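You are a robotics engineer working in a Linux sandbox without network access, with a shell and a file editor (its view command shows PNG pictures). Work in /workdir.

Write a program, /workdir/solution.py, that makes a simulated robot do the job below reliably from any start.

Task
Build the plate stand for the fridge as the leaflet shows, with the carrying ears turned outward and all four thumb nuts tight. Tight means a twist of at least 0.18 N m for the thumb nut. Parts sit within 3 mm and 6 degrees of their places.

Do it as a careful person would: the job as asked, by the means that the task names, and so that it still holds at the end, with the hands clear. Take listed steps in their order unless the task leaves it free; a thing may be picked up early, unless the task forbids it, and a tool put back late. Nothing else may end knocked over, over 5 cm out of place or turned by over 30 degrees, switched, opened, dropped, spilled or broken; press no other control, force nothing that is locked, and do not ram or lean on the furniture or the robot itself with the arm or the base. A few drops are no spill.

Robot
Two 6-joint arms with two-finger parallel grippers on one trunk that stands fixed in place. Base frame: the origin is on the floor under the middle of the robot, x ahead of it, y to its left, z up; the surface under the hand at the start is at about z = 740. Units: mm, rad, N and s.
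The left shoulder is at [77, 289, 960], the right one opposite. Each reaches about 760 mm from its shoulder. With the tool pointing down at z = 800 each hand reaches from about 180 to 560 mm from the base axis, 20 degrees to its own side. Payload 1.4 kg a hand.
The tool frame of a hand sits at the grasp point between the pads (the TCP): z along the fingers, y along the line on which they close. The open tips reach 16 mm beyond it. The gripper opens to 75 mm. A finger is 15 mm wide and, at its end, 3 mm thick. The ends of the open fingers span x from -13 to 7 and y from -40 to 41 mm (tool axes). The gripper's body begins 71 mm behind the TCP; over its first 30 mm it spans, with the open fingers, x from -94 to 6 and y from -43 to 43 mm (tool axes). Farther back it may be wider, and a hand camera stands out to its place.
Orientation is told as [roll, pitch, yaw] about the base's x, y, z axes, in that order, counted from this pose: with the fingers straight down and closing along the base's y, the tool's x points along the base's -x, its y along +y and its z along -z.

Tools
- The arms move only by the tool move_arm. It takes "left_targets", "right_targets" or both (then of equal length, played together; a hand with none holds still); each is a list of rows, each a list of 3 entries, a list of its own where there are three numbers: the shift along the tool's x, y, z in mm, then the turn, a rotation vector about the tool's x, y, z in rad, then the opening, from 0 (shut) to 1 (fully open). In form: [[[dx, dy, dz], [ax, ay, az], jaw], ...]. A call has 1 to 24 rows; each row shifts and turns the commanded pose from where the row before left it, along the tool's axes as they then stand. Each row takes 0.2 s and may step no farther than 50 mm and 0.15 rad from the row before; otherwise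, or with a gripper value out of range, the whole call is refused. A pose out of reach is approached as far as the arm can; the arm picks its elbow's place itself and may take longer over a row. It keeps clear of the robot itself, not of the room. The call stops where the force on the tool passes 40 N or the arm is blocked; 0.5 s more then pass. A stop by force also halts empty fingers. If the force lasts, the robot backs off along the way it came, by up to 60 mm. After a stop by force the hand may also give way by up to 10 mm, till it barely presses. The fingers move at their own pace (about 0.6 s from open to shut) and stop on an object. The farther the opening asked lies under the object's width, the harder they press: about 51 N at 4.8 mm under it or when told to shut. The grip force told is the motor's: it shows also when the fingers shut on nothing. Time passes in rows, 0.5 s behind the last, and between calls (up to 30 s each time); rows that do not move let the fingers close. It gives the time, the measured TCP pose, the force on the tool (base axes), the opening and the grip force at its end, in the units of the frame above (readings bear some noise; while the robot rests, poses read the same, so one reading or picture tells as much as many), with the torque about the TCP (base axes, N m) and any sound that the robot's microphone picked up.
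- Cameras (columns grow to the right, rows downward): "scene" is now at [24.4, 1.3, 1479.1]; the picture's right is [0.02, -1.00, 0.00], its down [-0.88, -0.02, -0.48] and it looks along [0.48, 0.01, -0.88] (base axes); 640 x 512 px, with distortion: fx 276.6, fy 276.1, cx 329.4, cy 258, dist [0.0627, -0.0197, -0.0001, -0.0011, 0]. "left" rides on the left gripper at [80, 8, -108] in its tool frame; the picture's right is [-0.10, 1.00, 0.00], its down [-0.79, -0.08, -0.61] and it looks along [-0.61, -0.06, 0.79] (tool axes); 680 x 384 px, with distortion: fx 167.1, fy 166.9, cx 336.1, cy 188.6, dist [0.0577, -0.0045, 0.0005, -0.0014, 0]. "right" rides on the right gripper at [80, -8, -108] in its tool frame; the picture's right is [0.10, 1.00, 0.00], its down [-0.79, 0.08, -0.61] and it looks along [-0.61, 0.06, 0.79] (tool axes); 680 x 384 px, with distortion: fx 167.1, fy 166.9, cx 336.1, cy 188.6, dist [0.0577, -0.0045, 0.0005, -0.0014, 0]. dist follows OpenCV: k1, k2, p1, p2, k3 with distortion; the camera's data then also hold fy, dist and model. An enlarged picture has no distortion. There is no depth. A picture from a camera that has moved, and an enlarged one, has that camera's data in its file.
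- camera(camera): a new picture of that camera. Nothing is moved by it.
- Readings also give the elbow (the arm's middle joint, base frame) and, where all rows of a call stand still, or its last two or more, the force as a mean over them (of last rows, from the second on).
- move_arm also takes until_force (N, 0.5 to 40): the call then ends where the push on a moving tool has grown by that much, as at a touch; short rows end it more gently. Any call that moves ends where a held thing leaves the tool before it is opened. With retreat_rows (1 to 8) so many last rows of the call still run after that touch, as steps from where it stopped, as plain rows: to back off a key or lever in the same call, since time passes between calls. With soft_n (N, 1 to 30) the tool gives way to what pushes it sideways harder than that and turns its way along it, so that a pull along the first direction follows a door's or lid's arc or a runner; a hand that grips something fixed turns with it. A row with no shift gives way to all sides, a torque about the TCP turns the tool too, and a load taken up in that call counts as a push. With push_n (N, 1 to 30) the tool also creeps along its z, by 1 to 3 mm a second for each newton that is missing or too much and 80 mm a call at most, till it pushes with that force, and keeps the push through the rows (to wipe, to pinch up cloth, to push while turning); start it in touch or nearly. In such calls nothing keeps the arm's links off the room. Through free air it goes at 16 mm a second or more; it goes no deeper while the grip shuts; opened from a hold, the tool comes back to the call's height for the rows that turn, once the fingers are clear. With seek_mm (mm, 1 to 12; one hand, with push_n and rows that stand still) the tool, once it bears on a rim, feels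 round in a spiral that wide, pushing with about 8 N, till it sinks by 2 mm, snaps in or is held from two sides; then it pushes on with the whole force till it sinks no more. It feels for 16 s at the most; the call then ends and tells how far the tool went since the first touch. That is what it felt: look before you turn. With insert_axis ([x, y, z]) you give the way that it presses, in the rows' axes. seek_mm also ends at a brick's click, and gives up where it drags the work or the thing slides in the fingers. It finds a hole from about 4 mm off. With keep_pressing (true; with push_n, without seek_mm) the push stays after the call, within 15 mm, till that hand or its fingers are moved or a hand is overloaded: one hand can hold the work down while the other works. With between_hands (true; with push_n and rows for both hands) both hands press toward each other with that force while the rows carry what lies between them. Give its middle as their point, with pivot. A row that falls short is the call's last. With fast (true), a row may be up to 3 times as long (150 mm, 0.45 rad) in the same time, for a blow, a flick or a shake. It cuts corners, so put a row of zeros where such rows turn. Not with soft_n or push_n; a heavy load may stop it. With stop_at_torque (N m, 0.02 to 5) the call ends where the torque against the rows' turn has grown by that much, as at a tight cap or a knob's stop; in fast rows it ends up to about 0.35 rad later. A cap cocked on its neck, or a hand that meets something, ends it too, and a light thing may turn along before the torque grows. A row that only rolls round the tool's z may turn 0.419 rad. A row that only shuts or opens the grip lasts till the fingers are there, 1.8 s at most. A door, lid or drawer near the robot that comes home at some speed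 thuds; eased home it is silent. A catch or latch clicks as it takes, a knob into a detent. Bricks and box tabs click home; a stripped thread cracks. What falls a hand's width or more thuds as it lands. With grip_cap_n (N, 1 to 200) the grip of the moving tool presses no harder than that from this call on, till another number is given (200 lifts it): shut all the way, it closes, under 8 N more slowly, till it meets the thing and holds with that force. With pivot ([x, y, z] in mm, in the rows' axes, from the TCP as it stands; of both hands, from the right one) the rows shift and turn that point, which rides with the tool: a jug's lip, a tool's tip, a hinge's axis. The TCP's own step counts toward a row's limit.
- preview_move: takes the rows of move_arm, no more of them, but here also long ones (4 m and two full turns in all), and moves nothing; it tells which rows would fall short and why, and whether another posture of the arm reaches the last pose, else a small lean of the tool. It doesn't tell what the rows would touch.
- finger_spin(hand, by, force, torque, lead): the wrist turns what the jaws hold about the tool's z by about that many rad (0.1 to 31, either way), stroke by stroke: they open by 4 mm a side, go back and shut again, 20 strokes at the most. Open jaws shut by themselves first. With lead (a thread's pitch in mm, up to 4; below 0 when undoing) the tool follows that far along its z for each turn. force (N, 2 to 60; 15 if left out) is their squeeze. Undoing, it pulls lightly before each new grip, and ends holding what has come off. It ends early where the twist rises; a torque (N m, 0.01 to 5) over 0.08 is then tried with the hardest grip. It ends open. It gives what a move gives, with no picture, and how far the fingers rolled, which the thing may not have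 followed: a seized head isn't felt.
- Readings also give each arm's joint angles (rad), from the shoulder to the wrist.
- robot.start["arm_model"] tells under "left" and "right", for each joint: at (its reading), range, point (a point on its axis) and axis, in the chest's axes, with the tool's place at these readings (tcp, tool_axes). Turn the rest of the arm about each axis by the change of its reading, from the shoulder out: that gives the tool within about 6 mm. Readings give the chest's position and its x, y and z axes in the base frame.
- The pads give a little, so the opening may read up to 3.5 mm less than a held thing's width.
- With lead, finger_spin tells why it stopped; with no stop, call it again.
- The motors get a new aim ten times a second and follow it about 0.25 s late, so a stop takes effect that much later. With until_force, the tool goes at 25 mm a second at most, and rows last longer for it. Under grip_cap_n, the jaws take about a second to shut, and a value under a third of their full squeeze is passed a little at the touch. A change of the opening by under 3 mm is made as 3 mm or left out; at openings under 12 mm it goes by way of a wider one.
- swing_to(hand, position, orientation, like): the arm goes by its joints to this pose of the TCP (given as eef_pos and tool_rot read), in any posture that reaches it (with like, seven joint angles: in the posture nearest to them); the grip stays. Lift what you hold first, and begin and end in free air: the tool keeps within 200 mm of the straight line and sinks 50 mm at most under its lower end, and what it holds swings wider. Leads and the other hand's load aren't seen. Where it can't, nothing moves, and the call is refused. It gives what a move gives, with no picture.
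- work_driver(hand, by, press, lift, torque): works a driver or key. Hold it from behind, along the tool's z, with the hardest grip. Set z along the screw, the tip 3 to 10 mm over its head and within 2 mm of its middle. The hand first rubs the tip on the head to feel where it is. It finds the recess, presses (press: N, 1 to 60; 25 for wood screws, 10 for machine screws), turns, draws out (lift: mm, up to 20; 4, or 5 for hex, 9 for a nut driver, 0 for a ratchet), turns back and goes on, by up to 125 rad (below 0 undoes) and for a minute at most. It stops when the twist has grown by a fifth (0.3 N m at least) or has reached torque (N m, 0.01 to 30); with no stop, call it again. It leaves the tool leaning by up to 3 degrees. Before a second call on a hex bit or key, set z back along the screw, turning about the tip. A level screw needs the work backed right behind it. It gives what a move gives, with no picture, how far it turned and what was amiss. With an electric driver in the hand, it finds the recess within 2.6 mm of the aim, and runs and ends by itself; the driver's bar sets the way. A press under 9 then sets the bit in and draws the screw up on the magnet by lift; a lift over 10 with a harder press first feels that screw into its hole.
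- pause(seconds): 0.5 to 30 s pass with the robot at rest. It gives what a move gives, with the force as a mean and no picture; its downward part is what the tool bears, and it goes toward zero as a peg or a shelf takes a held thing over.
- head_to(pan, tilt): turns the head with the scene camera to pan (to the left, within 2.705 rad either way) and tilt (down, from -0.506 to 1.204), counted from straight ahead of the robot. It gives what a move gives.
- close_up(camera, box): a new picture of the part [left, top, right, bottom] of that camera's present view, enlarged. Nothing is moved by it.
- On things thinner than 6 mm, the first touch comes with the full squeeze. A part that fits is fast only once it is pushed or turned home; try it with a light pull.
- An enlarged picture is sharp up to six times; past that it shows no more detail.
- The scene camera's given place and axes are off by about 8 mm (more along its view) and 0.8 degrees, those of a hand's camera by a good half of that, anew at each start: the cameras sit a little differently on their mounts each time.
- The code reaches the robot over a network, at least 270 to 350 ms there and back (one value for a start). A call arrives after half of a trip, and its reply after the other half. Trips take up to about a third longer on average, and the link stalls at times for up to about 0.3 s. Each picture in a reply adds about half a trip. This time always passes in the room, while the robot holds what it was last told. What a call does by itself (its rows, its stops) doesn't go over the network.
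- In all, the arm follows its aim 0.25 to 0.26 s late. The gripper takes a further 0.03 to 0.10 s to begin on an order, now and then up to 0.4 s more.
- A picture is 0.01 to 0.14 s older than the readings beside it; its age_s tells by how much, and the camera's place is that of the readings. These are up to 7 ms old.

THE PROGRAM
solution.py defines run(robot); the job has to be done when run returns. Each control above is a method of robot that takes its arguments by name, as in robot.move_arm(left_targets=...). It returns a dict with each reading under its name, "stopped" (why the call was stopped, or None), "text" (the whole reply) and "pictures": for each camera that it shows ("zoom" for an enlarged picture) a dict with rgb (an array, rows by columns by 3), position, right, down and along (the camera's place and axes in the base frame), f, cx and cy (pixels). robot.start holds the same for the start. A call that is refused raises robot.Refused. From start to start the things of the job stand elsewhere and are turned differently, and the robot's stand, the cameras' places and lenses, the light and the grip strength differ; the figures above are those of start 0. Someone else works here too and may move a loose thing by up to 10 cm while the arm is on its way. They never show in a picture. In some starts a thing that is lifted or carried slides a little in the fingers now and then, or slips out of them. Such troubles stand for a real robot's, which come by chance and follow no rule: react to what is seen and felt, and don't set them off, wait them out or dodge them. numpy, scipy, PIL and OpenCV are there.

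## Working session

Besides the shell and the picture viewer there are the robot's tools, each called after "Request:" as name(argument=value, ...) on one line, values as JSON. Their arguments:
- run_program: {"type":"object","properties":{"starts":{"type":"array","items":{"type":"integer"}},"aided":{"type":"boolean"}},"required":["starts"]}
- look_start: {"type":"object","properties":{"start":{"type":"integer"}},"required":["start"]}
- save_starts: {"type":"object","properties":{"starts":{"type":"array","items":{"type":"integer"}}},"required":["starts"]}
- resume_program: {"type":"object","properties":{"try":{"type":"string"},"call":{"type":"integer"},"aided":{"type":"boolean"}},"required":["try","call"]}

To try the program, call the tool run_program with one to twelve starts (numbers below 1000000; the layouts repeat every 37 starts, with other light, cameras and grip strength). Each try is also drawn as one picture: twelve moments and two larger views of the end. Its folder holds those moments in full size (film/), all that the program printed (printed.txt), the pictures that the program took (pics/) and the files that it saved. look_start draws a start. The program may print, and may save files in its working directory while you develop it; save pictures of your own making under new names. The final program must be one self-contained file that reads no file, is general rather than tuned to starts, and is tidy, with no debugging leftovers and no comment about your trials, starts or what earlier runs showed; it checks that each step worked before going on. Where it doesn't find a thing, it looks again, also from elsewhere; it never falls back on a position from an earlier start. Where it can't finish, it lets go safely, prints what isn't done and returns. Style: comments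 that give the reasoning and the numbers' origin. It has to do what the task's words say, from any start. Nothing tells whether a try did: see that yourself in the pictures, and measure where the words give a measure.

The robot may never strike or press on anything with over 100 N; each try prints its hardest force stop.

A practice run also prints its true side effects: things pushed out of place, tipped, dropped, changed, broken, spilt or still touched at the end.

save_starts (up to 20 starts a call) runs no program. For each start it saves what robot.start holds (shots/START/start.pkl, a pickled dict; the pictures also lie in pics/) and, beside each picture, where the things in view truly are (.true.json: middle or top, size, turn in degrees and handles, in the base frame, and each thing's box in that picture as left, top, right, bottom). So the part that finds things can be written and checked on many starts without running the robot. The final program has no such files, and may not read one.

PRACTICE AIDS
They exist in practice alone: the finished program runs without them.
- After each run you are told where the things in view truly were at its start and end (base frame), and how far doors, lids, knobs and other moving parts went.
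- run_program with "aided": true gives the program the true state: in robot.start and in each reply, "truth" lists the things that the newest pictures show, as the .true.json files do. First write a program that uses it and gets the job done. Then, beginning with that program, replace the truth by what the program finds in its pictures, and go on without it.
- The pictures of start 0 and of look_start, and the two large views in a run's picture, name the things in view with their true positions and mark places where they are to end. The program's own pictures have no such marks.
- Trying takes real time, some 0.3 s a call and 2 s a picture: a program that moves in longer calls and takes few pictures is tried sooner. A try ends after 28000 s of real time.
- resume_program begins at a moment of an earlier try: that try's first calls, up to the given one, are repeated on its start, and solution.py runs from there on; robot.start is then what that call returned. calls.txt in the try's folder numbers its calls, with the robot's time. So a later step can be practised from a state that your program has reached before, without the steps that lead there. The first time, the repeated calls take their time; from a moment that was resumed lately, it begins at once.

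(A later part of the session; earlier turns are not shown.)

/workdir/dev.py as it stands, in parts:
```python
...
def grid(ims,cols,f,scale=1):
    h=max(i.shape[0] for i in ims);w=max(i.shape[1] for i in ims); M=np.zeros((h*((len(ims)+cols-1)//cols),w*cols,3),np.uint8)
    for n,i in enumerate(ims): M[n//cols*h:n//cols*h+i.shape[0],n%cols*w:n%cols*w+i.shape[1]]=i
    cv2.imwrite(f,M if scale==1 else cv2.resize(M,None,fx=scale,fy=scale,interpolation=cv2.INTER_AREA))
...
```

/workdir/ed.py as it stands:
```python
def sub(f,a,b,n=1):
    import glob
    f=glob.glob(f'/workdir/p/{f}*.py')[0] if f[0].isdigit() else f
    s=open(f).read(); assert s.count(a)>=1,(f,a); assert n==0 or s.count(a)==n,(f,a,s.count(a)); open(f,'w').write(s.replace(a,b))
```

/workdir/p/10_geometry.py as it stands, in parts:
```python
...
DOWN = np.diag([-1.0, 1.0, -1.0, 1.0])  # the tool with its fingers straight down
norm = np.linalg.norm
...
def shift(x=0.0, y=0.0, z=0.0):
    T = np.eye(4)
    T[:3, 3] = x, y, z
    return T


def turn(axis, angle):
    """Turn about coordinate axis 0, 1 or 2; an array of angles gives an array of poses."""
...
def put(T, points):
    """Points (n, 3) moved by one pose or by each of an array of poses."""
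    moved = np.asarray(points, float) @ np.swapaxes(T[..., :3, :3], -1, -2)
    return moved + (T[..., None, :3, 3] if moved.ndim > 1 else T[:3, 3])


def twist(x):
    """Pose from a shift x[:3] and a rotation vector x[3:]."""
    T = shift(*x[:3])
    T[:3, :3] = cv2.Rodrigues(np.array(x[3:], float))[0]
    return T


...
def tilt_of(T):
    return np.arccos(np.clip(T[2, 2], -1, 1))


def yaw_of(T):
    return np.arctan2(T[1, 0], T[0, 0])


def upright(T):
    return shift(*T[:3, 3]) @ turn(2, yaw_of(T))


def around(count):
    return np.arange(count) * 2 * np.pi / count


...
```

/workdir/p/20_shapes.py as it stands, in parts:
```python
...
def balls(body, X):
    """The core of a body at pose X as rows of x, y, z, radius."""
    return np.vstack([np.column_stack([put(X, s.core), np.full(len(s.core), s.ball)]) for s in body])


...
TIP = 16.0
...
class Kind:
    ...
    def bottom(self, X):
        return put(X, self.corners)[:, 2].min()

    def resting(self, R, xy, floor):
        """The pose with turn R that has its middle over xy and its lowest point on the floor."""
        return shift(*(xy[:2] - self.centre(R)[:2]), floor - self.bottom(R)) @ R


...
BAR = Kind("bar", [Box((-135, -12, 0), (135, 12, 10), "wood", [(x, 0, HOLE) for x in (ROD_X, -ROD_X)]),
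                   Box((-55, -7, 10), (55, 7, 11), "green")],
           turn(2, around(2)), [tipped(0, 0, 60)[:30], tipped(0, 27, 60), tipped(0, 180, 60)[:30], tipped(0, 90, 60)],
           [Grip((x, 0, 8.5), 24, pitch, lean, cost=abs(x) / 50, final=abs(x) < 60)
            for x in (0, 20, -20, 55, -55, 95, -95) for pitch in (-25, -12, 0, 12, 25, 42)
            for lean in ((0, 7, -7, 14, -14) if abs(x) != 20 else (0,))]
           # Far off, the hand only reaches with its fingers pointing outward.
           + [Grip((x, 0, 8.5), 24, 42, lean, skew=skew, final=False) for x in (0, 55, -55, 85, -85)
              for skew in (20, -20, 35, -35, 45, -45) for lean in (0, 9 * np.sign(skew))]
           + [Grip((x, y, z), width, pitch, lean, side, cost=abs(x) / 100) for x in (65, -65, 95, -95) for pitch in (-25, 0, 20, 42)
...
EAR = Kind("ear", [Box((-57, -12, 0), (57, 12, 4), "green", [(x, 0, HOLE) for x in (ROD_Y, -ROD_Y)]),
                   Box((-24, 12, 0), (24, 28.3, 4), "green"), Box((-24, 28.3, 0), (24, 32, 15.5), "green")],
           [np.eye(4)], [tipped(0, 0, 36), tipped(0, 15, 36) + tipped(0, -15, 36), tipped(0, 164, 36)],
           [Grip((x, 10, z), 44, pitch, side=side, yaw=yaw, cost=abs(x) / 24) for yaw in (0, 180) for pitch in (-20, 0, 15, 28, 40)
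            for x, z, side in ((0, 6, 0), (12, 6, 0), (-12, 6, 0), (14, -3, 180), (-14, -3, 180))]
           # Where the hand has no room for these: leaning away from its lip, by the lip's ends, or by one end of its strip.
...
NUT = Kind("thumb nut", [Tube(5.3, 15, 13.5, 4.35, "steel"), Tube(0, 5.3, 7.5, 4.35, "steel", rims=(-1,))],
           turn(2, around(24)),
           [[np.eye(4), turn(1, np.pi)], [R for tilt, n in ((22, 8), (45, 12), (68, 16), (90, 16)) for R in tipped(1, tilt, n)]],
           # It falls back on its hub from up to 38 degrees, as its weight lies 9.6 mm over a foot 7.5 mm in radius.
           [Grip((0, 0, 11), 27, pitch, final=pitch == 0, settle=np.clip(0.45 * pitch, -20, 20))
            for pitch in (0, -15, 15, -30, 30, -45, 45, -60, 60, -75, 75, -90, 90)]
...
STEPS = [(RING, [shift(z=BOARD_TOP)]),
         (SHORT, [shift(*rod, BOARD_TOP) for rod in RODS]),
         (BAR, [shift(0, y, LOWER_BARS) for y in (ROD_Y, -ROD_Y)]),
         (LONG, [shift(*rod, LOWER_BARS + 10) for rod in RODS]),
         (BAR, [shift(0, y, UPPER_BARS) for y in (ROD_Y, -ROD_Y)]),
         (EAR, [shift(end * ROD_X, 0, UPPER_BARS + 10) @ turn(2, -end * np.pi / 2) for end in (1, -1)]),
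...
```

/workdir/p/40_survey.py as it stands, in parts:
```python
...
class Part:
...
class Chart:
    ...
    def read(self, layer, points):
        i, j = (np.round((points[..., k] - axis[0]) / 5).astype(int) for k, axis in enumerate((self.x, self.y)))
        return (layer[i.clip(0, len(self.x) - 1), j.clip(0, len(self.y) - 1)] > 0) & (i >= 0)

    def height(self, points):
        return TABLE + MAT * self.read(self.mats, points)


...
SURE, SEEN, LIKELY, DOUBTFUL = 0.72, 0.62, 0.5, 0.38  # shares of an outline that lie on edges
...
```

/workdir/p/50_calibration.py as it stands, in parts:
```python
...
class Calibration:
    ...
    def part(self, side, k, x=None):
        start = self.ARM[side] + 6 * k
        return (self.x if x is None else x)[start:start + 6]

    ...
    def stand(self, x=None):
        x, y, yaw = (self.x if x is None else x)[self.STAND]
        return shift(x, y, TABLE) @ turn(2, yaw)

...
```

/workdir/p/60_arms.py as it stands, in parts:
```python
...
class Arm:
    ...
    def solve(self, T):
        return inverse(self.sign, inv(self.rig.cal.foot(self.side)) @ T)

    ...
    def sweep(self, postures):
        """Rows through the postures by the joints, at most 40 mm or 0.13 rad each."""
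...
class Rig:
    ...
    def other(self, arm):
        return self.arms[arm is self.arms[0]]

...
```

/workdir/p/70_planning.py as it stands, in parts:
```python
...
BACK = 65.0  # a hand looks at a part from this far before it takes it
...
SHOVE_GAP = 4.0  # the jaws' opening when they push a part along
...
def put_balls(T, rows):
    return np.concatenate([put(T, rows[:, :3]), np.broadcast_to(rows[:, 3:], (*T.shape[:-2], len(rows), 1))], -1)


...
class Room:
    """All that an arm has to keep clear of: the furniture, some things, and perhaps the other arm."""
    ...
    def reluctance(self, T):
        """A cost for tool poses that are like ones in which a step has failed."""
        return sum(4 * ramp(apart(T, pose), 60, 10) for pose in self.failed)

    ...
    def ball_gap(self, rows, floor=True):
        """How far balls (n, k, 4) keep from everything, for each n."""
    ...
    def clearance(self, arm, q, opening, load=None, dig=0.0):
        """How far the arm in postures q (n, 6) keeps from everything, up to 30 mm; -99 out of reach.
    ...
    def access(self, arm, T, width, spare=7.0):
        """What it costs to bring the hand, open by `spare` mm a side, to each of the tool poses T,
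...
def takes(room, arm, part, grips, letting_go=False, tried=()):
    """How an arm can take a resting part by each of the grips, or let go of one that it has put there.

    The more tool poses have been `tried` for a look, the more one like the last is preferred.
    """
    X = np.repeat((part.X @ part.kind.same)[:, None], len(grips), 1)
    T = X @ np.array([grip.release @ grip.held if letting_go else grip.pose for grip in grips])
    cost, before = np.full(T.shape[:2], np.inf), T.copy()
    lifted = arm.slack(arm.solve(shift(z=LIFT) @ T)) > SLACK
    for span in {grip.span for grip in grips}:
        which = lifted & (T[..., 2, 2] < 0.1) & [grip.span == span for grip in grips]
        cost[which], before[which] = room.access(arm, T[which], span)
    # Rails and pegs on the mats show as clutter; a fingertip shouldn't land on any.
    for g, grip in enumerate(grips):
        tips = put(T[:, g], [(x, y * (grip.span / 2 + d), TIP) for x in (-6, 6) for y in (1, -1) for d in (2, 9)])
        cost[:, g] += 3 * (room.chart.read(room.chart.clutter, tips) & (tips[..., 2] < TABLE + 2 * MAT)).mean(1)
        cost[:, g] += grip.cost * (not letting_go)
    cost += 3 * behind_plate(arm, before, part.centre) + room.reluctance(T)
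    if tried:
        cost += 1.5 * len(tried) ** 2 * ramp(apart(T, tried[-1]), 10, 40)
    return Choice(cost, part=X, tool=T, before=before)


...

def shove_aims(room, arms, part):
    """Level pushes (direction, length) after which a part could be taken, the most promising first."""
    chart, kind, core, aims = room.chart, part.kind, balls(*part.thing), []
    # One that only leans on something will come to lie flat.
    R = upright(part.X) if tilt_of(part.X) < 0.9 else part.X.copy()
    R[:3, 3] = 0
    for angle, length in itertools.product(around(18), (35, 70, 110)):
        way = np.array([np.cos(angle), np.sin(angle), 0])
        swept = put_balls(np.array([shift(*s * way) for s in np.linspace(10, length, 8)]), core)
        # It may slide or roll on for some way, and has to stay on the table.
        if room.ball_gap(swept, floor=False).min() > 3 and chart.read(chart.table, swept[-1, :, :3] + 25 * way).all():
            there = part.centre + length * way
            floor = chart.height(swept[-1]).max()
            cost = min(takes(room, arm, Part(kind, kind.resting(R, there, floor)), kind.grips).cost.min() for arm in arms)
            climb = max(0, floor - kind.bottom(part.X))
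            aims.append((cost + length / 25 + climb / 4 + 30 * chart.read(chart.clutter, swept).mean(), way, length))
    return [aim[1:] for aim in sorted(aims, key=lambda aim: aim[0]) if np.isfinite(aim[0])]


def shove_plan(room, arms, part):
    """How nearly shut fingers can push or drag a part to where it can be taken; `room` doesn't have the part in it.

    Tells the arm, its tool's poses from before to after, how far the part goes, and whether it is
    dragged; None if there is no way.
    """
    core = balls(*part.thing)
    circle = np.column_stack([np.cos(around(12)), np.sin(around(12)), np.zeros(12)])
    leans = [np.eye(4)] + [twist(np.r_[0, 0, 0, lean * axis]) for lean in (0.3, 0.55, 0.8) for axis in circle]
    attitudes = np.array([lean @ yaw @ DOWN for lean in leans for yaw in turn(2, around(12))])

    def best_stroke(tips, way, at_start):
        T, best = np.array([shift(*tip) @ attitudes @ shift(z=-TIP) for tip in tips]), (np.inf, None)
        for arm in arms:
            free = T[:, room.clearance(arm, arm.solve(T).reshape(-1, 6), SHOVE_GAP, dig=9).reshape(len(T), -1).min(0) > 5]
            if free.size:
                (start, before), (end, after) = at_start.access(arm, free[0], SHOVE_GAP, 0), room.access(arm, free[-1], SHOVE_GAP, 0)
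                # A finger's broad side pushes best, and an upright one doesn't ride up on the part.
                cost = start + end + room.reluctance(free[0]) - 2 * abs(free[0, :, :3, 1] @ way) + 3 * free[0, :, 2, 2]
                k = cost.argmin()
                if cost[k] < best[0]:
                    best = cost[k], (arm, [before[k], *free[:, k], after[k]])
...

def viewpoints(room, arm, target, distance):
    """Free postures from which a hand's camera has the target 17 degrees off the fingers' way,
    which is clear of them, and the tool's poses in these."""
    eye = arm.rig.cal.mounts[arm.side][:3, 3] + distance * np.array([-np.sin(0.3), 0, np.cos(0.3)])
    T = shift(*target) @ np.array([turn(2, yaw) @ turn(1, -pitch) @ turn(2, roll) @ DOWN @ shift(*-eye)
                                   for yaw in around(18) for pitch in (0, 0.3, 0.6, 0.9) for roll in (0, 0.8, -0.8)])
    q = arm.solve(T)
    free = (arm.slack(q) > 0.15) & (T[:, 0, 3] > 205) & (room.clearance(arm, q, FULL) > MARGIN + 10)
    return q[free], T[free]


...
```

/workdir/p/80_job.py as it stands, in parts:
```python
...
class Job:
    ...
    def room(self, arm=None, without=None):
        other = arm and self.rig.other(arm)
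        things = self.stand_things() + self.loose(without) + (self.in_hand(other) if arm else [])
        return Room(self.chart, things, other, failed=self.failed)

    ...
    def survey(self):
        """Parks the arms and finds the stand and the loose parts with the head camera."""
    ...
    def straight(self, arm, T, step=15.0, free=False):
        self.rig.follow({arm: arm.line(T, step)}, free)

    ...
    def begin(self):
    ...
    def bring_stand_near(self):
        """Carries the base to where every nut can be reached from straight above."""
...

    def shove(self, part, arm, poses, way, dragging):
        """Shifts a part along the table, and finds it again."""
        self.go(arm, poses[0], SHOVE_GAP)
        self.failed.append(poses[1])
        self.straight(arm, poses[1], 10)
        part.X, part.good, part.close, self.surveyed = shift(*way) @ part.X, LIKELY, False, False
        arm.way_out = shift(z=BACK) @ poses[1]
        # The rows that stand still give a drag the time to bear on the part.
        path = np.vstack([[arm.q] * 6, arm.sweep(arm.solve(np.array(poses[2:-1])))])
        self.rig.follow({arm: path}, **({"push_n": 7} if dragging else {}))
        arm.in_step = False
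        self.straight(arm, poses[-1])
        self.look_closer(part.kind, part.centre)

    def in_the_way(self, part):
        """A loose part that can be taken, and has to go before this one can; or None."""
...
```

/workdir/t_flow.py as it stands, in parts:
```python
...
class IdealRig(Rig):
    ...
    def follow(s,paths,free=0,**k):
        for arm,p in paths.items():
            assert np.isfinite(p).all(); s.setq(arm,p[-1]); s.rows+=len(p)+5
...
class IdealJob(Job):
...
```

```bash
cd /workdir; tail -1 runs/026_start24/log.txt; python - <<'E'
exec(open('ed.py').read())
s=open('p/70_planning.py').read()
a=s.index('def shove_aims'); b=s.index('def viewpoints')
new='''def shove_aims(room, arms, part):
    """Level pushes after which a part could be taken, the most promising first: where, which way, how far, and its pose then."""
    chart, kind, core, aims = room.chart, part.kind, balls(*part.thing), []
    # One that only leans on something will come to lie flat.
    flat = upright(part.X) if tilt_of(part.X) < 0.9 else part.X
    levers = [100 * end * flat[:3, 0] for end in ((0, 1, -1) if kind is BAR else (0,))]
    for angle, length, lever in itertools.product(around(18), (35, 70, 110), levers):
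        way = np.array([np.cos(angle), np.sin(angle), 0])
        if abs(way @ lever) > 45:
            continue
        moves = np.array([shift(*s * way) for s in np.linspace(10, length, 8)])
        if lever.any():
            # Pushed near one end, a bar swings about a point halfway to the other.
            pivot = part.centre - 0.65 * lever
            moves = shift(*pivot) @ turn(2, np.arctan(np.cross(lever / 100, moves[:, :3, 3])[:, 2] / 165)) @ shift(*-pivot)
        swept = put_balls(moves, core)
        # It may slide or roll on for some way, and has to stay on the table.
        if room.ball_gap(swept, floor=False).min() > 3 and chart.read(chart.table, swept[-1, :, :3] + 25 * way).mean() > 0.9:
            floor = chart.height(swept[-1]).max()
            X = kind.resting(moves[-1] @ flat, put(moves[-1], part.centre), floor)
            cost = min(takes(room, arm, Part(kind, X), kind.grips).cost.min() for arm in arms)
            cost += length / 25 + max(0, floor - kind.bottom(part.X)) / 4 + 30 * chart.read(chart.clutter, swept).mean()
            aims.append((cost, part.centre + lever, way, length, X))
    return [aim[1:] for aim in sorted(aims, key=lambda aim: aim[0]) if np.isfinite(aim[0])]


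def shove_plan(room, arms, part):
    """How nearly shut fingers can push or rake a part to where it can be taken; `room` doesn't have the part in it.

    Tells the arm, its tool's poses from before to after, and the part's pose then; None if there is no way.
    """
    core, at_start = balls(*part.thing), Room(room.chart, [*room.things, part.thing])
    circle = np.column_stack([np.cos(around(12)), np.sin(around(12)), np.zeros(12)])
    leans = [np.eye(4)] + [twist(np.r_[0, 0, 0, lean * axis]) for lean in (0.25, 0.45, 0.65, 0.8, 0.95) for axis in circle]
    attitudes = np.array([lean @ yaw @ DOWN for lean in leans for yaw in turn(2, around(12))])
    for (point, way, length, X), back in itertools.product(shove_aims(room, arms, part)[:25], (16, 28)):
        behind = point - np.arange(part.kind.size + 4)[:, None] * way
        rim = behind[(norm((behind[:, None] - core[:, :3])[..., :2], axis=2) < core[:, 3] + 2).any(1)][-1]
        tips = rim + np.linspace(-back, length - 4, 6)[:, None] * way
        tips[:, 2] = room.chart.height(tips[:, None] + 9 * circle).max(1) + 4
        T, best = np.array([shift(*tip) @ attitudes @ shift(z=-TIP) for tip in tips]), (np.inf, None)
        for arm in arms:
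            free = T[:, room.clearance(arm, arm.solve(T).reshape(-1, 6), SHOVE_GAP, dig=9).reshape(len(T), -1).min(0) > 4]
            if free.size:
                (start, before), (end, after) = at_start.access(arm, free[0], SHOVE_GAP, 0), room.access(arm, free[-1], SHOVE_GAP, 0)
                # A finger's broad side pushes best, and an upright one doesn't ride up on the part.
                cost = start + end + room.reluctance(free[0]) - 2 * abs(free[0, :, :3, 1] @ way) + 3 * free[0, :, 2, 2]
                k = cost.argmin()
                if cost[k] < best[0]:
                    best = cost[k], (arm, [before[k], *free[:, k], after[k]], X)
        if best[1]:
            return best[1]
    return None


'''
open('p/70_planning.py','w').write(s[:a]+new+s[b:])
sub('80','def shove(self, part, arm, poses, way, dragging):','def shove(self, part, arm, poses, X):')
sub('80','''        part.X, part.good, part.close, self.surveyed = shift(*way) @ part.X, LIKELY, False, False
        arm.way_out = shift(z=BACK) @ poses[1]
        # The rows that stand still give a drag the time to bear on the part.
        path = np.vstack([[arm.q] * 6, arm.sweep(arm.solve(np.array(poses[2:-1])))])
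        self.rig.follow({arm: path}, **({"push_n": 7} if dragging else {}))
        arm.in_step = False
        self.straight(arm, poses[-1])
''','''        part.X, part.good, part.close, self.surveyed = X, LIKELY, False, False
        self.rig.follow({arm: arm.sweep(arm.solve(np.array(poses[2:-1])))})
        arm.way_out = poses[-1]
        self.straight(arm, poses[-1])
''')
sub('20','for skew in (20, -20, 35, -35, 45, -45) for lean in (0, 9 * np.sign(skew))]','for skew, lean in ((20, 0), (-20, 0), (20, 9), (-20, -9), (35, 0), (-35, 0), (45, 0), (-45, 0))]')
E
grep -n "def resting" -A3 p/20_shapes.py; grep -n "def upright" -A6 p/10_geometry.py; sed -n 1,60p t_flow.py
```

```text
[858 t2356] END cpu 921 326 pics
198:    def resting(self, R, xy, floor):
199-        """The pose with turn R that has its middle over xy and its lowest point on the floor."""
200-        return shift(*(xy[:2] - self.centre(R)[:2]), floor - self.bottom(R)) @ R
201-
85:def upright(T):
86-    return shift(*T[:3, 3]) @ turn(2, yaw_of(T))
87-
88-
89-def around(count):
90-    return np.arange(count) * 2 * np.pi / count
91-
# the planner alone, with an ideal robot and ideal eyes
exec(open('/workdir/t_plan.py').read().split("if __name__")[0])
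class IdealRig(Rig):
    def __init__(s):
        st=pickle.load(open('shots/0/start.pkl','rb')); s.state=dict(st); s.lenses=st['pictures']; s.rows=0
        s.cal=Calibration({side: inv(read_pose(st, side)) @ frame_of(st['pictures'][side]) for side in SIDES}, None)
        s.arms=[Arm(s,side) for side in SIDES]
    def setq(s,arm,q):
        T=forward(arm.sign,q); s.state[arm.side+'_eef_pos']=T[:3,3]; s.state[arm.side+'_tool_rot']=Rotation.from_matrix((T@DOWN)[:3,:3]).as_euler('xyz'); s.state[arm.side+'_joint angles']=np.insert(q,2,0); arm.aim=q
    def follow(s,paths,free=0,**k):
        for arm,p in paths.items():
            assert np.isfinite(p).all(); s.setq(arm,p[-1]); s.rows+=len(p)+5
    def get_in_step(s,arm): pass
    def look(s,*a): pass
    def set_jaws(s,o,*a):
        for arm,v in o.items(): arm.jaw=v; s.state[arm.side+'_opening']=max(v,8)
    def call(s,*a,**k): return {'text':'twist'}
def find_in_air(view,kind,X,others):
    f=Fit(X); f.good=1; return f
class IdealJob(Job):
    def __init__(s,n):
        s.rig=IdealRig(); s.cal,s.arms=s.rig.cal,s.rig.arms; B,s.parts,s.chart=load(n); s.cal.move_stand(B); s.seated=[]; s.ghosts=[]; s.homes={}; s.started=None; s.failed=[]; s.surveyed=True; s.searched=[]; s.txt=''
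    def survey(s):
        s.surveyed=True
        for a in s.arms: s.park(a)
    def see_stand(s,arm,view=None,also=()): return s.cal.stand()
    def height_in_stand(s,*a,**k): return 0
    def look_closer(s,k,t): s.txt+=' look'
    def hunt(s,k): return False
    def tighten(s,arm,X,at,start): s.txt+="[%.1f]"%start; return 1,at
    def see_nut(s,arm,X): return s.cal.stand()@shift(*s.started[:3,3])@inv(shift(*put(inv(s.cal.stand()),X[:3,3])))@inv(s.cal.stand())@X
    def hand_over(s,*a): s.txt+=' HO'; super().hand_over(*a); arm=s.rig.other(a[0]); s.txt+='(%d,%d,%d)'%tuple(arm.pose[:3,3])
    def see_part(s,*a): pass
    def see_hold(s,*a): pass
    def check_hold(s,*a): pass
    def calibrate(s,arm): s.txt+=' vp%d'%len(viewpoints(s.room(),arm,put(s.cal.stand(),(0,0,80)),340)[0])
    def pick(s,arm,part,onward):
        X=part.X; super().pick(arm,part,onward); s.txt+=' %s%s%d'%(part.kind.name[:2],arm.side[0].upper(),np.degrees(tilt_of(arm.hold@DOWN)))+('l' if angle_between(arm.grip.pose,arm.grip.held)>.01 else '')+('x%d'%put(arm.hold,(0,0,9))[0] if part.kind is BAR else '')
    def put_down(s,*a): super().put_down(*a); s.txt+='>(%d,%d,%d)'%tuple(s.parts[-1].X[:3,3])
    def seat(s,arm,plan): super().seat(arm,plan); s.txt+='v%d'%plan['drop'] if plan['drop'] else ''
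for n in map(int,sys.argv[1:]):
    j=IdealJob(n); t0=time.time(); j.begin()
    for a in j.arms: j.calibrate(a)
    for kind,places in STEPS:
        places=list(places)
        for _ in range(12):
            places=j.open_places(kind,places)
            if not places: break
            try: j.advance(kind,places)
            except Trouble as t:
                j.txt+=f' !!{t} {[(p.centre.round(),int(np.degrees(tilt_of(p.X)))) for p in j.parts if p.kind is kind]}'.replace('array',''); j.seated+=[(kind,Y) for Y in places]; j.parts=[p for p in j.parts if p.kind is not kind or kind is BAR]
                for a in j.arms: a.part=None; a.jaw=30; j.rig.setq(a,a.solve(park_pose(a)))
                break
    print(n,'t%d rows%d'%(time.time()-t0,j.rig.rows),j.txt,flush=True)
```

```bash
cd /workdir; export OMP_NUM_THREADS=1; cat > t_shove.py <<'E'
exec(open('t_flow.py').read().split("for n in map")[0])
n=int(sys.argv[1]); j=IdealJob(n); j.begin(); j.bring_stand_near(); print(n,j.cal.stand()[:2,3],np.degrees(yaw_of(j.cal.stand())))
j.seated=[(k,Y) for k,pl in STEPS[:5] for Y in pl][:-1]
j.parts=[p for p in j.parts if p.kind in (EAR,NUT)]
if n==21:
    p=Part(BAR,shift(170,248,745)@turn(2,np.pi/2)@turn(0,np.radians(-26)));
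if n==13:
    p=Part(BAR,shift(707,448,740)@turn(2,np.radians(120)))
j.parts.append(p); p.close=True
t=time.time(); r=j.room(without=p); print('take',[takes(r,a,p,BAR.grips).cost.min() for a in j.arms], j.in_the_way(p)); print([(c.round()[:2],w.round(2)[:2],l) for c,w,l,X in shove_aims(r,j.arms,p)][:8],time.time()-t)
plan=shove_plan(r,j.arms,p); print(time.time()-t)
if plan: print(plan[0].side,plan[2][:3,3],np.degrees(yaw_of(plan[2])),plan[1][1][:3,:3].T,np.array([put(T,(0,0,TIP)) for T in plan[1]]))
if plan: j.shove(p,*plan); print(j.txt, 'take',[takes(r,a,p,BAR.grips).cost.min() for a in j.arms])
E
(python t_shove.py 21 > tmp/sh21.txt 2>&1 &) ; python t_shove.py 13 2>&1 | tail -22; sleep 5; tail -22 tmp/sh21.txt
```

```text
13 [330.  40.] 92.0
take [np.float64(inf), np.float64(inf)] None
[(array([657., 535.]), array([-0.94, -0.34]), 110), (array([657., 535.]), array([-0.77, -0.64]), 110), (array([657., 535.]), array([-0.94, -0.34]), 70), (array([657., 535.]), array([-0.77, -0.64]), 70), (array([707., 448.]), array([-0.94, -0.34]), 110), (array([657., 535.]), array([-0.94, -0.34]), 35), (array([657., 535.]), array([-0.77, -0.64]), 35), (array([707., 448.]), array([-1.,  0.]), 110)] 4.667634010314941
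9.183280229568481
left [681.44 420.93 748.  ] 153.28644049420905 [[ 0.5  -0.87 -0.  ]
 [-0.69 -0.4  -0.61]
 [ 0.52  0.3  -0.8 ]] [[650.18 524.85 795.75]
 [684.25 544.52 744.  ]
 [661.32 536.18 744.  ]
 [638.39 527.83 752.  ]
 [615.47 519.49 752.  ]
 [592.54 511.14 752.  ]
 [569.61 502.79 752.  ]
 [535.54 483.13 803.75]]
 look take [np.float64(1.4511923952452421), np.float64(inf)]
```

```bash
cd /workdir; sleep 20; cat tmp/sh21.txt
```

```text
21 [310.  10.] 88.0
take [np.float64(inf), np.float64(inf)] None
[(array([168., 248.]), array([0.94, 0.34]), 35), (array([168., 248.]), array([ 0.77, -0.64]), 70), (array([168., 248.]), array([ 0.94, -0.34]), 35), (array([168., 248.]), array([1., 0.]), 35), (array([168., 248.]), array([0.17, 0.98]), 110), (array([168., 248.]), array([0.5 , 0.87]), 70), (array([168., 248.]), array([ 0.5 , -0.87]), 70)] 3.710829257965088
20.035842895507812
```

```bash
cd /workdir; export OMP_NUM_THREADS=1; ls runs/029_start50/ov runs/029_start58/ov | head -50; python - <<'E'
import cv2,glob
from dev import *
a=[cv2.imread(sorted(glob.glob('runs/029_start50/ov/*closer.jpg'))[-1]),cv2.imread(sorted(glob.glob('runs/029_start50/ov/*part.jpg'))[1]),cv2.imread(sorted(glob.glob('runs/029_start58/ov/*closer.jpg'))[-1])]
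s=cv2.imread(sorted(glob.glob('runs/029_start50/ov/*survey.jpg'))[-1]); print(s.shape,[i.shape for i in a])
a.append(cv2.resize(s[:450,:800],(680,384)))
grid(a,2,'tmp/a.png')
E
```

```text
runs/029_start50/ov:
0008_survey.jpg
0010_stand.jpg
0012_stand.jpg
0014_stand.jpg
0016_stand.jpg
0019_stand.jpg
0021_stand.jpg
0023_stand.jpg
0025_stand.jpg
0028_part.jpg
0032_survey.jpg
0034_part.jpg
0045_survey.jpg
0047_closer.jpg
0049_closer.jpg
0051_closer.jpg
0053_part.jpg
0058_hold.jpg
0061_hold.jpg
0069_survey.jpg
0072_survey.jpg
0075_survey.jpg
0078_survey.jpg
0081_survey.jpg
0084_survey.jpg

runs/029_start58/ov:
0008_survey.jpg
0010_stand.jpg
0012_stand.jpg
0014_stand.jpg
0016_stand.jpg
0019_stand.jpg
0021_stand.jpg
0023_stand.jpg
0025_stand.jpg
0028_closer.jpg
0039_survey.jpg
0042_survey.jpg
0045_survey.jpg
0048_survey.jpg
0051_survey.jpg
0054_survey.jpg
(512, 1468, 3) [(385, 680, 3), (385, 680, 3), (385, 680, 3)]
```

View /workdir/tmp/a.png

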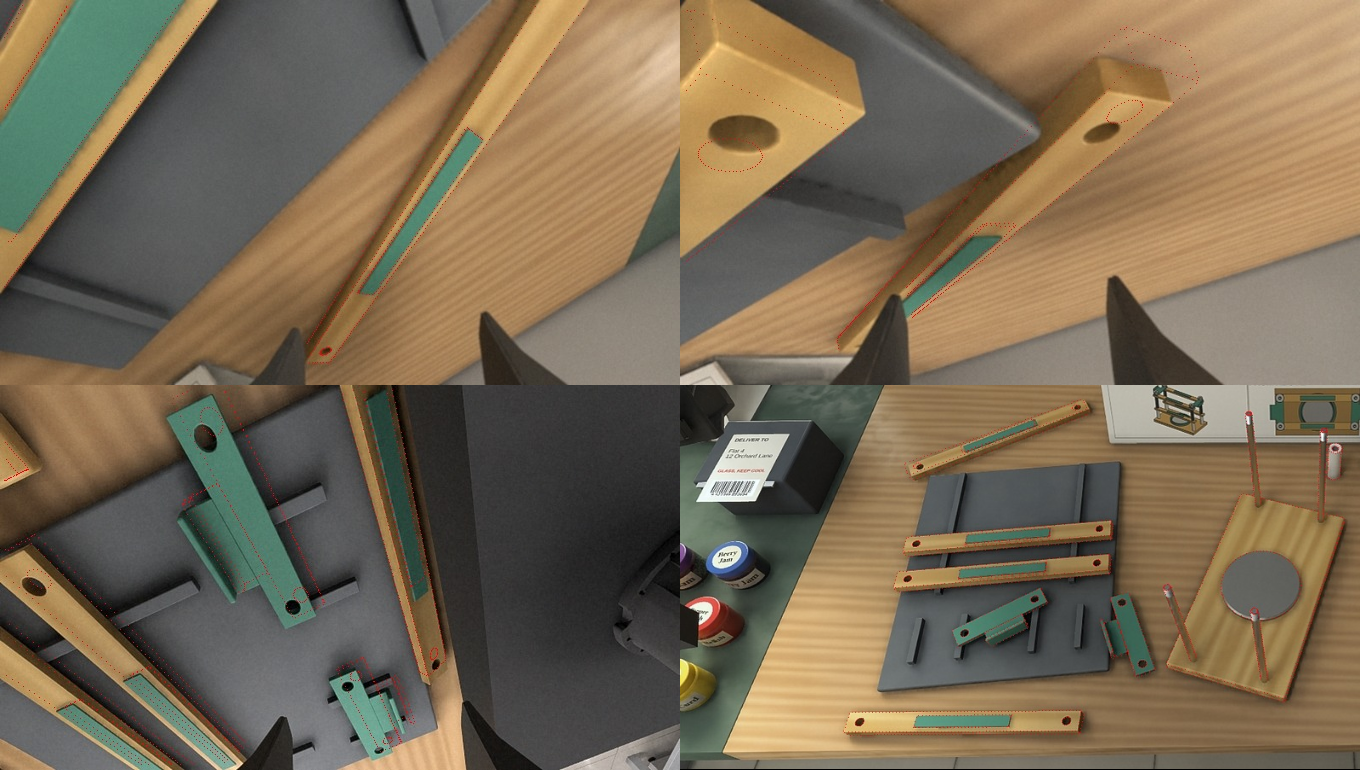

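```bash
cd /workdir; export OMP_NUM_THREADS=1; python - <<'E'
exec(open('ed.py').read())
sub('20','for x in (0, 55, -55, 85, -85)\n','for x in (0, 55, -55, 85, -85, 118, -118)\n')
sub('20','((20, 0), (-20, 0), (20, 9), (-20, -9), (35, 0), (-35, 0), (45, 0), (-45, 0))]','((20, 0), (-20, 0), (20, 9), (-20, -9), (35, 0), (-35, 0), (35, 5), (-35, -5), (45, 0), (-45, 0), (45, 5), (-45, -5))]')
sub('70','''        cost[:, g] += grip.cost * (not letting_go)
''','''        # One that lands on the table or a mat too soon keeps the other from getting down beside the part.
        cost[:, g] += ((room.chart.height(tips) - tips[..., 2]).max(1).clip(1) - 1) ** 2 / 6 + grip.cost * (not letting_go)
''')
sub('70','''        if room.ball_gap(swept, floor=False).min() > 3 and chart.read(chart.table, swept[-1, :, :3] + 25 * way).mean() > 0.9:
''','''        ahead = put(moves[-1], [part.centre, part.centre + lever]) + 25 * way
        if room.ball_gap(swept, floor=False).min() > 3 and chart.read(chart.table, ahead).all():
''')
sub('70','max(0, floor - kind.bottom(part.X)) / 4','max(0, floor - kind.bottom(part.X))')
E
cat >> t_shove.py <<'E'
if n==13:
    p=Part(BAR,shift(707,448,740)@turn(2,np.radians(120))); c=takes(r,j.arms[0],p,BAR.grips)
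    for g in c.cost.argsort()[:6]:
        G=BAR.grips[g]; print(c.cost[g],put(G.pose,(0,0,9)),G.span,c[g]['tool'][:3,2],put(c[g]['tool'],[(0,y*(G.span/2+7),TIP) for y in (1,-1)]).ravel())
    print(j.chart.read(j.chart.mats,np.array([[(x,y,0) for y in range(560,480,-10)] for x in range(680,600,-10)]))*1)
E
(python t_shove.py 21 > tmp/sh21.txt 2>&1 &) ; python t_shove.py 13 2>&1 | tail -32; sleep 25; tail -22 tmp/sh21.txt
```

```text
13 [330.  40.] 92.0
take [np.float64(20.36579751741967), np.float64(inf)] None
[(array([657., 535.]), array([-0.94, -0.34]), 110), (array([657., 535.]), array([-0.77, -0.64]), 110), (array([657., 535.]), array([-0.94, -0.34]), 70), (array([657., 535.]), array([-0.77, -0.64]), 70), (array([707., 448.]), array([-0.94, -0.34]), 110), (array([707., 448.]), array([-1.,  0.]), 110), (array([657., 535.]), array([-0.94, -0.34]), 35), (array([657., 535.]), array([-0.77, -0.64]), 35)] 8.064219951629639
16.697675466537476
left [681.44 420.93 748.  ] 153.28644049420905 [[ 0.5  -0.87 -0.  ]
 [-0.69 -0.4  -0.61]
 [ 0.52  0.3  -0.8 ]] [[650.18 524.85 795.75]
 [684.25 544.52 744.  ]
 [661.32 536.18 744.  ]
 [638.39 527.83 752.  ]
 [615.47 519.49 752.  ]
 [592.54 511.14 752.  ]
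 [569.61 502.79 752.  ]
 [535.54 483.13 803.75]]
 look take [np.float64(1.4511923952452421), np.float64(inf)]
20.36579751741967 [-55.    0.    8.5] 53.94112549695427 [ 0.66 -0.11 -0.74] [692.9  527.55 746.28 675.38 462.17 740.36]
20.834195086948064 [-85.    0.    8.5] 53.94112549695427 [ 0.66 -0.11 -0.74] [677.9  553.53 746.28 660.38 488.15 740.36]
inf [-95.    0.    1.5] 24.0 [0.15 0.09 0.98] [771.76 375.69 745.09 739.35 356.98 751.69]
inf [-95.    0.    1.5] 24.0 [-0.15 -0.09  0.98] [769.65 374.48 751.69 737.24 355.76 745.09]
inf [-95.  -5.   5.] 10.0 [-0.87 -0.5  -0.  ] [752.77 364.73 757.   752.77 364.73 733.  ]
inf [-95.   5.   5.] 10.0 [ 0.87  0.5  -0.  ] [756.23 366.73 733.   756.23 366.73 757.  ]
[[0 0 0 0 0 0 0 0]
 [0 0 0 0 0 0 0 0]
 [0 0 0 0 0 0 0 0]
 [0 0 0 0 0 0 1 1]
 [0 0 0 1 1 1 1 1]
 [0 0 0 1 1 1 1 1]
 [0 0 0 1 1 1 1 1]
 [0 0 0 1 1 1 1 1]]
21 [310.  10.] 88.0
take [np.float64(inf), np.float64(inf)] None
[(array([168., 248.]), array([ 0.77, -0.64]), 70), (array([168., 248.]), array([0.94, 0.34]), 35), (array([168., 248.]), array([0.17, 0.98]), 110), (array([168., 248.]), array([ 0.94, -0.34]), 35), (array([168., 248.]), array([1., 0.]), 35), (array([168., 248.]), array([0.5 , 0.87]), 70), (array([168., 248.]), array([ 0.5 , -0.87]), 70)] 4.726405382156372
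23.226726531982422
```

```bash
cd /workdir; export OMP_NUM_THREADS=1; sed -i 's/^j.parts.append(p); p.close=True/if len(sys.argv)>2: j.parts=[]\nj.parts.append(p); p.close=True/' t_shove.py; python t_shove.py 21 x 2>&1 | tail -22
```

```text
21 [310.  10.] 88.0
take [np.float64(inf), np.float64(inf)] None
[(array([168., 248.]), array([ 0.77, -0.64]), 70), (array([168., 248.]), array([0.77, 0.64]), 70), (array([168., 348.]), array([1., 0.]), 70), (array([168., 348.]), array([0.94, 0.34]), 70), (array([168., 348.]), array([ 0.94, -0.34]), 70), (array([168., 348.]), array([0.94, 0.34]), 110), (array([168., 348.]), array([ 0.94, -0.34]), 110), (array([168., 348.]), array([1., 0.]), 110)] 9.397630453109741
47.224361419677734
```

```bash
cd /workdir; export OMP_NUM_THREADS=1; cat > t_sh4.py <<'E'
exec(open('t_flow.py').read().split("for n in map")[0])
j=IdealJob(21); j.begin(); j.bring_stand_near()
j.seated=[(k,Y) for k,pl in STEPS[:5] for Y in pl][:-1]
ears=[p for p in j.parts if p.kind is EAR]; print([p.centre for p in ears])
p=Part(BAR,shift(170,248,745)@turn(2,np.pi/2)@turn(0,np.radians(-26))); print(put(p.X,BAR.corners[:8]).T)
circle = np.column_stack([np.cos(around(24)), np.sin(around(24)), np.zeros(24)])
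leans = [np.eye(4)] + [twist(np.r_[0, 0, 0, lean * axis]) for lean in (0.25,0.35, 0.45,0.55, 0.65, 0.8, 0.95) for axis in circle]
att = np.array([lean @ yaw @ DOWN for lean in leans for yaw in turn(2, around(24))])
for loose in ([],ears):
  j.parts=loose; r=j.room(); r2=Room(j.chart,r.things+[p.thing])
  for y in (125,150,250,350,375):
    for x in (146,151):
        T=shift(x,y,743)@att@shift(z=-TIP); o=[]
        for a in j.arms:
            q=a.solve(T); c=r.clearance(a,q,4,dig=9); c2=r2.clearance(a,q,4,dig=9); k=c2.argmax(); o.append((int((c>-99).sum()),c.max().round(1),c2.max().round(1),T[k,:3,2].round(2)))
        print(len(loose),x,y,*o[0],'|',*o[1])
E
python t_sh4.py | sed 's/np.float64//g'
```

```text
[array([240.15, 394.3 , 761.14]), array([265.68, 225.06, 761.33])]
[[180.79 176.4  159.21 154.83 180.79 176.4  159.21 154.83]
 [113.   113.   113.   113.   383.   383.   383.   383.  ]
 [750.26 759.25 739.74 748.73 750.26 759.25 739.74 748.73]]
0 146 125 2513 -0.9 -5.1 [-0.58 -0.58 -0.58] | 1883 -15.5 -15.5 [-0.11  0.42 -0.9 ]
0 151 125 2526 -2.7 -5.1 [-0.26 -0.45 -0.85] | 1872 -11.5 -11.5 [-0.12 -0.21 -0.97]
0 146 150 2450 -1.2 -4.8 [-0.72  0.   -0.7 ] | 1672 -13.4 -13.4 [-0.17 -0.17 -0.97]
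0 151 150 2459 1.3 -5.7 [-0.61  0.   -0.8 ] | 1666 -8.9 -8.9 [-0.17 -0.17 -0.97]
0 146 250 2265 5.6 -4.0 [-0.61  0.   -0.8 ] | 888 -5.6 -5.6 [-0.31  0.31 -0.9 ]
0 151 250 2270 8.4 -4.0 [-0.42 -0.11 -0.9 ] | 881 -1.9 -4.8 [-0.31  0.31 -0.9 ]
0 146 350 2261 5.6 -4.0 [-0.42 -0.11 -0.9 ] | 230 -18.6 -18.6 [-0.41  0.7  -0.58]
0 151 350 2266 8.4 -4.0 [-0.42 -0.11 -0.9 ] | 229 -18.6 -18.6 [-0.41  0.7  -0.58]
0 146 375 2270 5.6 -3.4 [-0.37 -0.37 -0.85] | 139 -21.9 -21.9 [-0.19  0.69 -0.7 ]
0 151 375 2289 8.4 -3.6 [-0.34  0.   -0.94] | 138 -20.0 -20.0 [-0.19  0.69 -0.7 ]
2 146 125 2513 -0.9 -5.1 [-0.58 -0.58 -0.58] | 1883 -15.5 -15.5 [-0.11  0.42 -0.9 ]
2 151 125 2526 -2.7 -5.1 [-0.26 -0.45 -0.85] | 1872 -11.5 -11.5 [-0.12 -0.21 -0.97]
2 146 150 2450 -1.9 -4.8 [-0.72  0.   -0.7 ] | 1672 -13.4 -13.4 [-0.17 -0.17 -0.97]
2 151 150 2459 -1.6 -5.7 [-0.61  0.   -0.8 ] | 1666 -8.9 -8.9 [-0.17 -0.17 -0.97]
2 146 250 2265 5.3 -4.0 [-0.61  0.   -0.8 ] | 888 -5.6 -5.6 [-0.31  0.31 -0.9 ]
2 151 250 2270 8.4 -4.0 [-0.42 -0.11 -0.9 ] | 881 -1.9 -4.8 [-0.31  0.31 -0.9 ]
2 146 350 2261 5.6 -4.0 [-0.42 -0.11 -0.9 ] | 230 -18.6 -18.6 [-0.41  0.7  -0.58]
2 151 350 2266 7.5 -4.0 [-0.42 -0.11 -0.9 ] | 229 -18.6 -18.6 [-0.41  0.7  -0.58]
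2 146 375 2270 2.5 -3.6 [-0.62 -0.36 -0.7 ] | 139 -21.9 -21.9 [-0.19  0.69 -0.7 ]
2 151 375 2289 2.5 -3.6 [-0.34  0.   -0.94] | 138 -20.0 -20.0 [-0.19  0.69 -0.7 ]
```

```bash
cd /workdir; export OMP_NUM_THREADS=1; python - <<'E'
exec(open('ed.py').read())
sub('70','''    core, at_start = balls(*part.thing), Room(room.chart, [*room.things, part.thing])
''','''    core = balls(*part.thing)
''')
sub('70','[:25], (16, 28)):','[:25], (16, 10, 28)):')
sub('70','''        T, best = np.array([shift(*tip) @ attitudes @ shift(z=-TIP) for tip in tips]), (np.inf, None)
''','''        T, best = np.array([shift(*tip) @ attitudes @ shift(z=-TIP) for tip in tips]), (np.inf, None)
        # On their way down, the fingers may already nudge it on a little.
        at_start = Room(room.chart, [*room.things, (part.kind.body, shift(*7 * way) @ part.X)])
''')
E
python t_shove.py 21 2>&1 | tail -22
```

```text
21 [310.  10.] 88.0
take [np.float64(inf), np.float64(inf)] None
[(array([168., 248.]), array([ 0.77, -0.64]), 70), (array([168., 248.]), array([0.94, 0.34]), 35), (array([168., 248.]), array([0.17, 0.98]), 110), (array([168., 248.]), array([ 0.94, -0.34]), 35), (array([168., 248.]), array([1., 0.]), 35), (array([168., 248.]), array([0.5 , 0.87]), 70), (array([168., 248.]), array([ 0.5 , -0.87]), 70)] 4.247326135635376
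29.316080808639526
```

```bash
cd /workdir; export OMP_NUM_THREADS=1; cat > t_sh5.py <<'E'
exec(open('t_flow.py').read().split("for n in map")[0])
j=IdealJob(21); j.begin(); j.bring_stand_near()
j.seated=[(k,Y) for k,pl in STEPS[:5] for Y in pl][:-1]
j.parts=[p for p in j.parts if p.kind is EAR]
part=Part(BAR,shift(170,248,745)@turn(2,np.pi/2)@turn(0,np.radians(-26))); room=j.room(); core=balls(*part.thing)
circle = np.column_stack([np.cos(around(12)), np.sin(around(12)), np.zeros(12)])
leans = [np.eye(4)] + [twist(np.r_[0, 0, 0, lean * axis]) for lean in (0.25, 0.45, 0.65, 0.8, 0.95) for axis in circle]
attitudes = np.array([lean @ yaw @ DOWN for lean in leans for yaw in turn(2, around(12))])
arm=j.arms[0]
for way,length in ((np.array([1.,0,0]),35),(np.array([.94,.34,0]),35)):
  for back in (16,10,6):
        point=part.centre
        behind = point - np.arange(part.kind.size + 4)[:, None] * way
        rim = behind[(norm((behind[:, None] - core[:, :3])[..., :2], axis=2) < core[:, 3] + 2).any(1)][-1]
        tips = rim + np.linspace(-back, length - 4, 6)[:, None] * way
        tips[:, 2] = room.chart.height(tips[:, None] + 9 * circle).max(1) + 4
        T=np.array([shift(*tip) @ attitudes @ shift(z=-TIP) for tip in tips])
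        c=room.clearance(arm, arm.solve(T).reshape(-1, 6), SHOVE_GAP, dig=9).reshape(len(T), -1); k=c.min(0).argmax()
        print(tips[[0,-1]].ravel(),c.max(1),c[:,k],T[0,k,:3,2])
        free=T[:,c.min(0)>2]; at_start = Room(room.chart, [*room.things, (part.kind.body, shift(*7 * way) @ part.X)])
        if free.size: print('  ',at_start.access(arm, free[0], SHOVE_GAP, 0)[0], room.access(arm, free[-1], SHOVE_GAP, 0)[0])
E
python t_sh5.py
```

```text
[138.59 248.   744.   185.59 248.   752.  ] [ 2.12  6.25  7.38  7.72 16.01 11.06] [-1.8   6.25  4.75  2.87  5.83  6.67] [-0.72  0.   -0.7 ]
[144.59 248.   744.   185.59 248.   752.  ] [ 3.13  6.27  7.38  8.26 16.26 11.06] [2.85 6.27 3.82 2.67 5.94 6.67] [-0.72  0.   -0.7 ]
   [inf] [3.36]
[148.59 248.   744.   185.59 248.   752.  ] [ 6.85  6.76  7.38  8.26 12.5  11.06] [6.85 5.17 3.35 2.6  6.03 6.67] [-0.72  0.   -0.7 ]
   [inf] [3.36]
[141.27 238.48 744.   185.45 254.46 752.  ] [-2.71  2.99  7.38  8.26 16.26 11.06] [-2.71  2.99  6.42  0.2   3.41  3.98] [-0.43  0.   -0.9 ]
[146.91 240.52 744.   185.45 254.46 752.  ] [ 4.02  6.55  7.38  8.26 12.5  11.06] [1.62 1.05 1.55 3.59 9.81 9.41] [-0.72  0.   -0.7 ]
[150.67 241.88 744.   185.45 254.46 752.  ] [ 3.55  7.38  7.38  8.26 12.5  11.06] [ 2.12  7.38  7.38  7.29 12.38  7.38] [-0.62 -0.36 -0.7 ]
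   [inf] [0.04]
```

```bash
cd /workdir; export OMP_NUM_THREADS=1; python - <<'E'
exec(open('ed.py').read())
sub('70','(0.25, 0.45, 0.65, 0.8, 0.95)','(0.25, 0.45, 0.55, 0.65, 0.8, 0.95)')
sub('70','[:25], (16, 10, 28)):','[:25], (16, 8, 28)):')
sub('70','.min(0) > 4]','.min(0) > 3]')
sub('70','shift(*7 * way) @ part.X','shift(*12 * way) @ part.X')
E
python t_shove.py 21 2>&1 | tail -22
```

```text
21 [310.  10.] 88.0
take [np.float64(inf), np.float64(inf)] None
[(array([168., 248.]), array([ 0.77, -0.64]), 70), (array([168., 248.]), array([0.94, 0.34]), 35), (array([168., 248.]), array([0.17, 0.98]), 110), (array([168., 248.]), array([ 0.94, -0.34]), 35), (array([168., 248.]), array([1., 0.]), 35), (array([168., 248.]), array([0.5 , 0.87]), 70), (array([168., 248.]), array([ 0.5 , -0.87]), 70)] 4.485584497451782
38.38087272644043
```

```bash
cd /workdir; export OMP_NUM_THREADS=1; sed -i 's/(0.25, 0.45, 0.65, 0.8, 0.95)/(0.25, 0.45, 0.55,0.65, 0.8, 0.95)/; s/for back in (16,10,6)/for back in (8,4)/; s/shift(\*7 \* way)/shift(*12 * way)/' t_sh5.py; cat >> t_sh5.py <<'E'
        for F in free[0]:
            W=np.array([F@shift(z=-s*65) for s in (0,.15,.35,.65,1)]); q=arm.solve(W); print('   ',F[:3,2],F[:3,0],at_start.clearance(arm,q,4,dig=9),room.clearance(arm,q,4,dig=9))
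E
python t_sh5.py
```

```text
[146.59 248.   744.   185.59 248.   752.  ] [ 4.85  6.53  7.38  8.91 12.5  11.06] [4.85 5.7  3.57 2.63 5.98 6.67] [-0.72  0.   -0.7 ]
   [6.7] [3.36]
    [-0.72  0.   -0.7 ] [ 0.  1. -0.] [0.23 3.25 6.17 6.7  7.26] [4.85 7.26 7.26 6.7  7.26]
[150.59 248.   744.   185.59 248.   752.  ] [ 7.12  7.38  7.3   8.91 12.5  11.06] [7.12 4.69 3.15 2.59 6.08 6.67] [-0.72  0.   -0.7 ]
   [inf inf] [3.36 0.04]
    [-0.72  0.   -0.7 ] [ 0.  1. -0.] [-1.16  1.18  4.1   6.77  7.26] [7.12 7.17 7.26 6.77 7.26]
    [-0.62 -0.36 -0.7 ] [-0.13  0.92 -0.36] [-0.94  1.27  3.28  8.62 17.63] [ 2.04  7.41 12.27 15.95 23.19]
[148.79 241.2  744.   185.45 254.46 752.  ] [ 3.07  6.89  7.38  8.91 12.5  11.06] [ 1.75  1.02  1.75  3.87 10.    9.41] [-0.72  0.   -0.7 ]
[152.55 242.56 744.   185.45 254.46 752.  ] [ 5.43  7.38  7.38  8.91 12.5  11.06] [ 4.    7.38  7.38  6.74 12.4   7.38] [-0.62 -0.36 -0.7 ]
   [inf inf] [0.35 0.04]
    [-0.61  0.   -0.8 ] [-0.4  -0.87  0.3 ] [-4.66 -1.55  2.94 11.54 12.59] [ 2.46  3.47  8.68 12.63 12.59]
    [-0.62 -0.36 -0.7 ] [-0.13  0.92 -0.36] [-1.57  0.05  2.31  7.77 19.46] [ 4.    9.   12.71 15.95 25.05]
```

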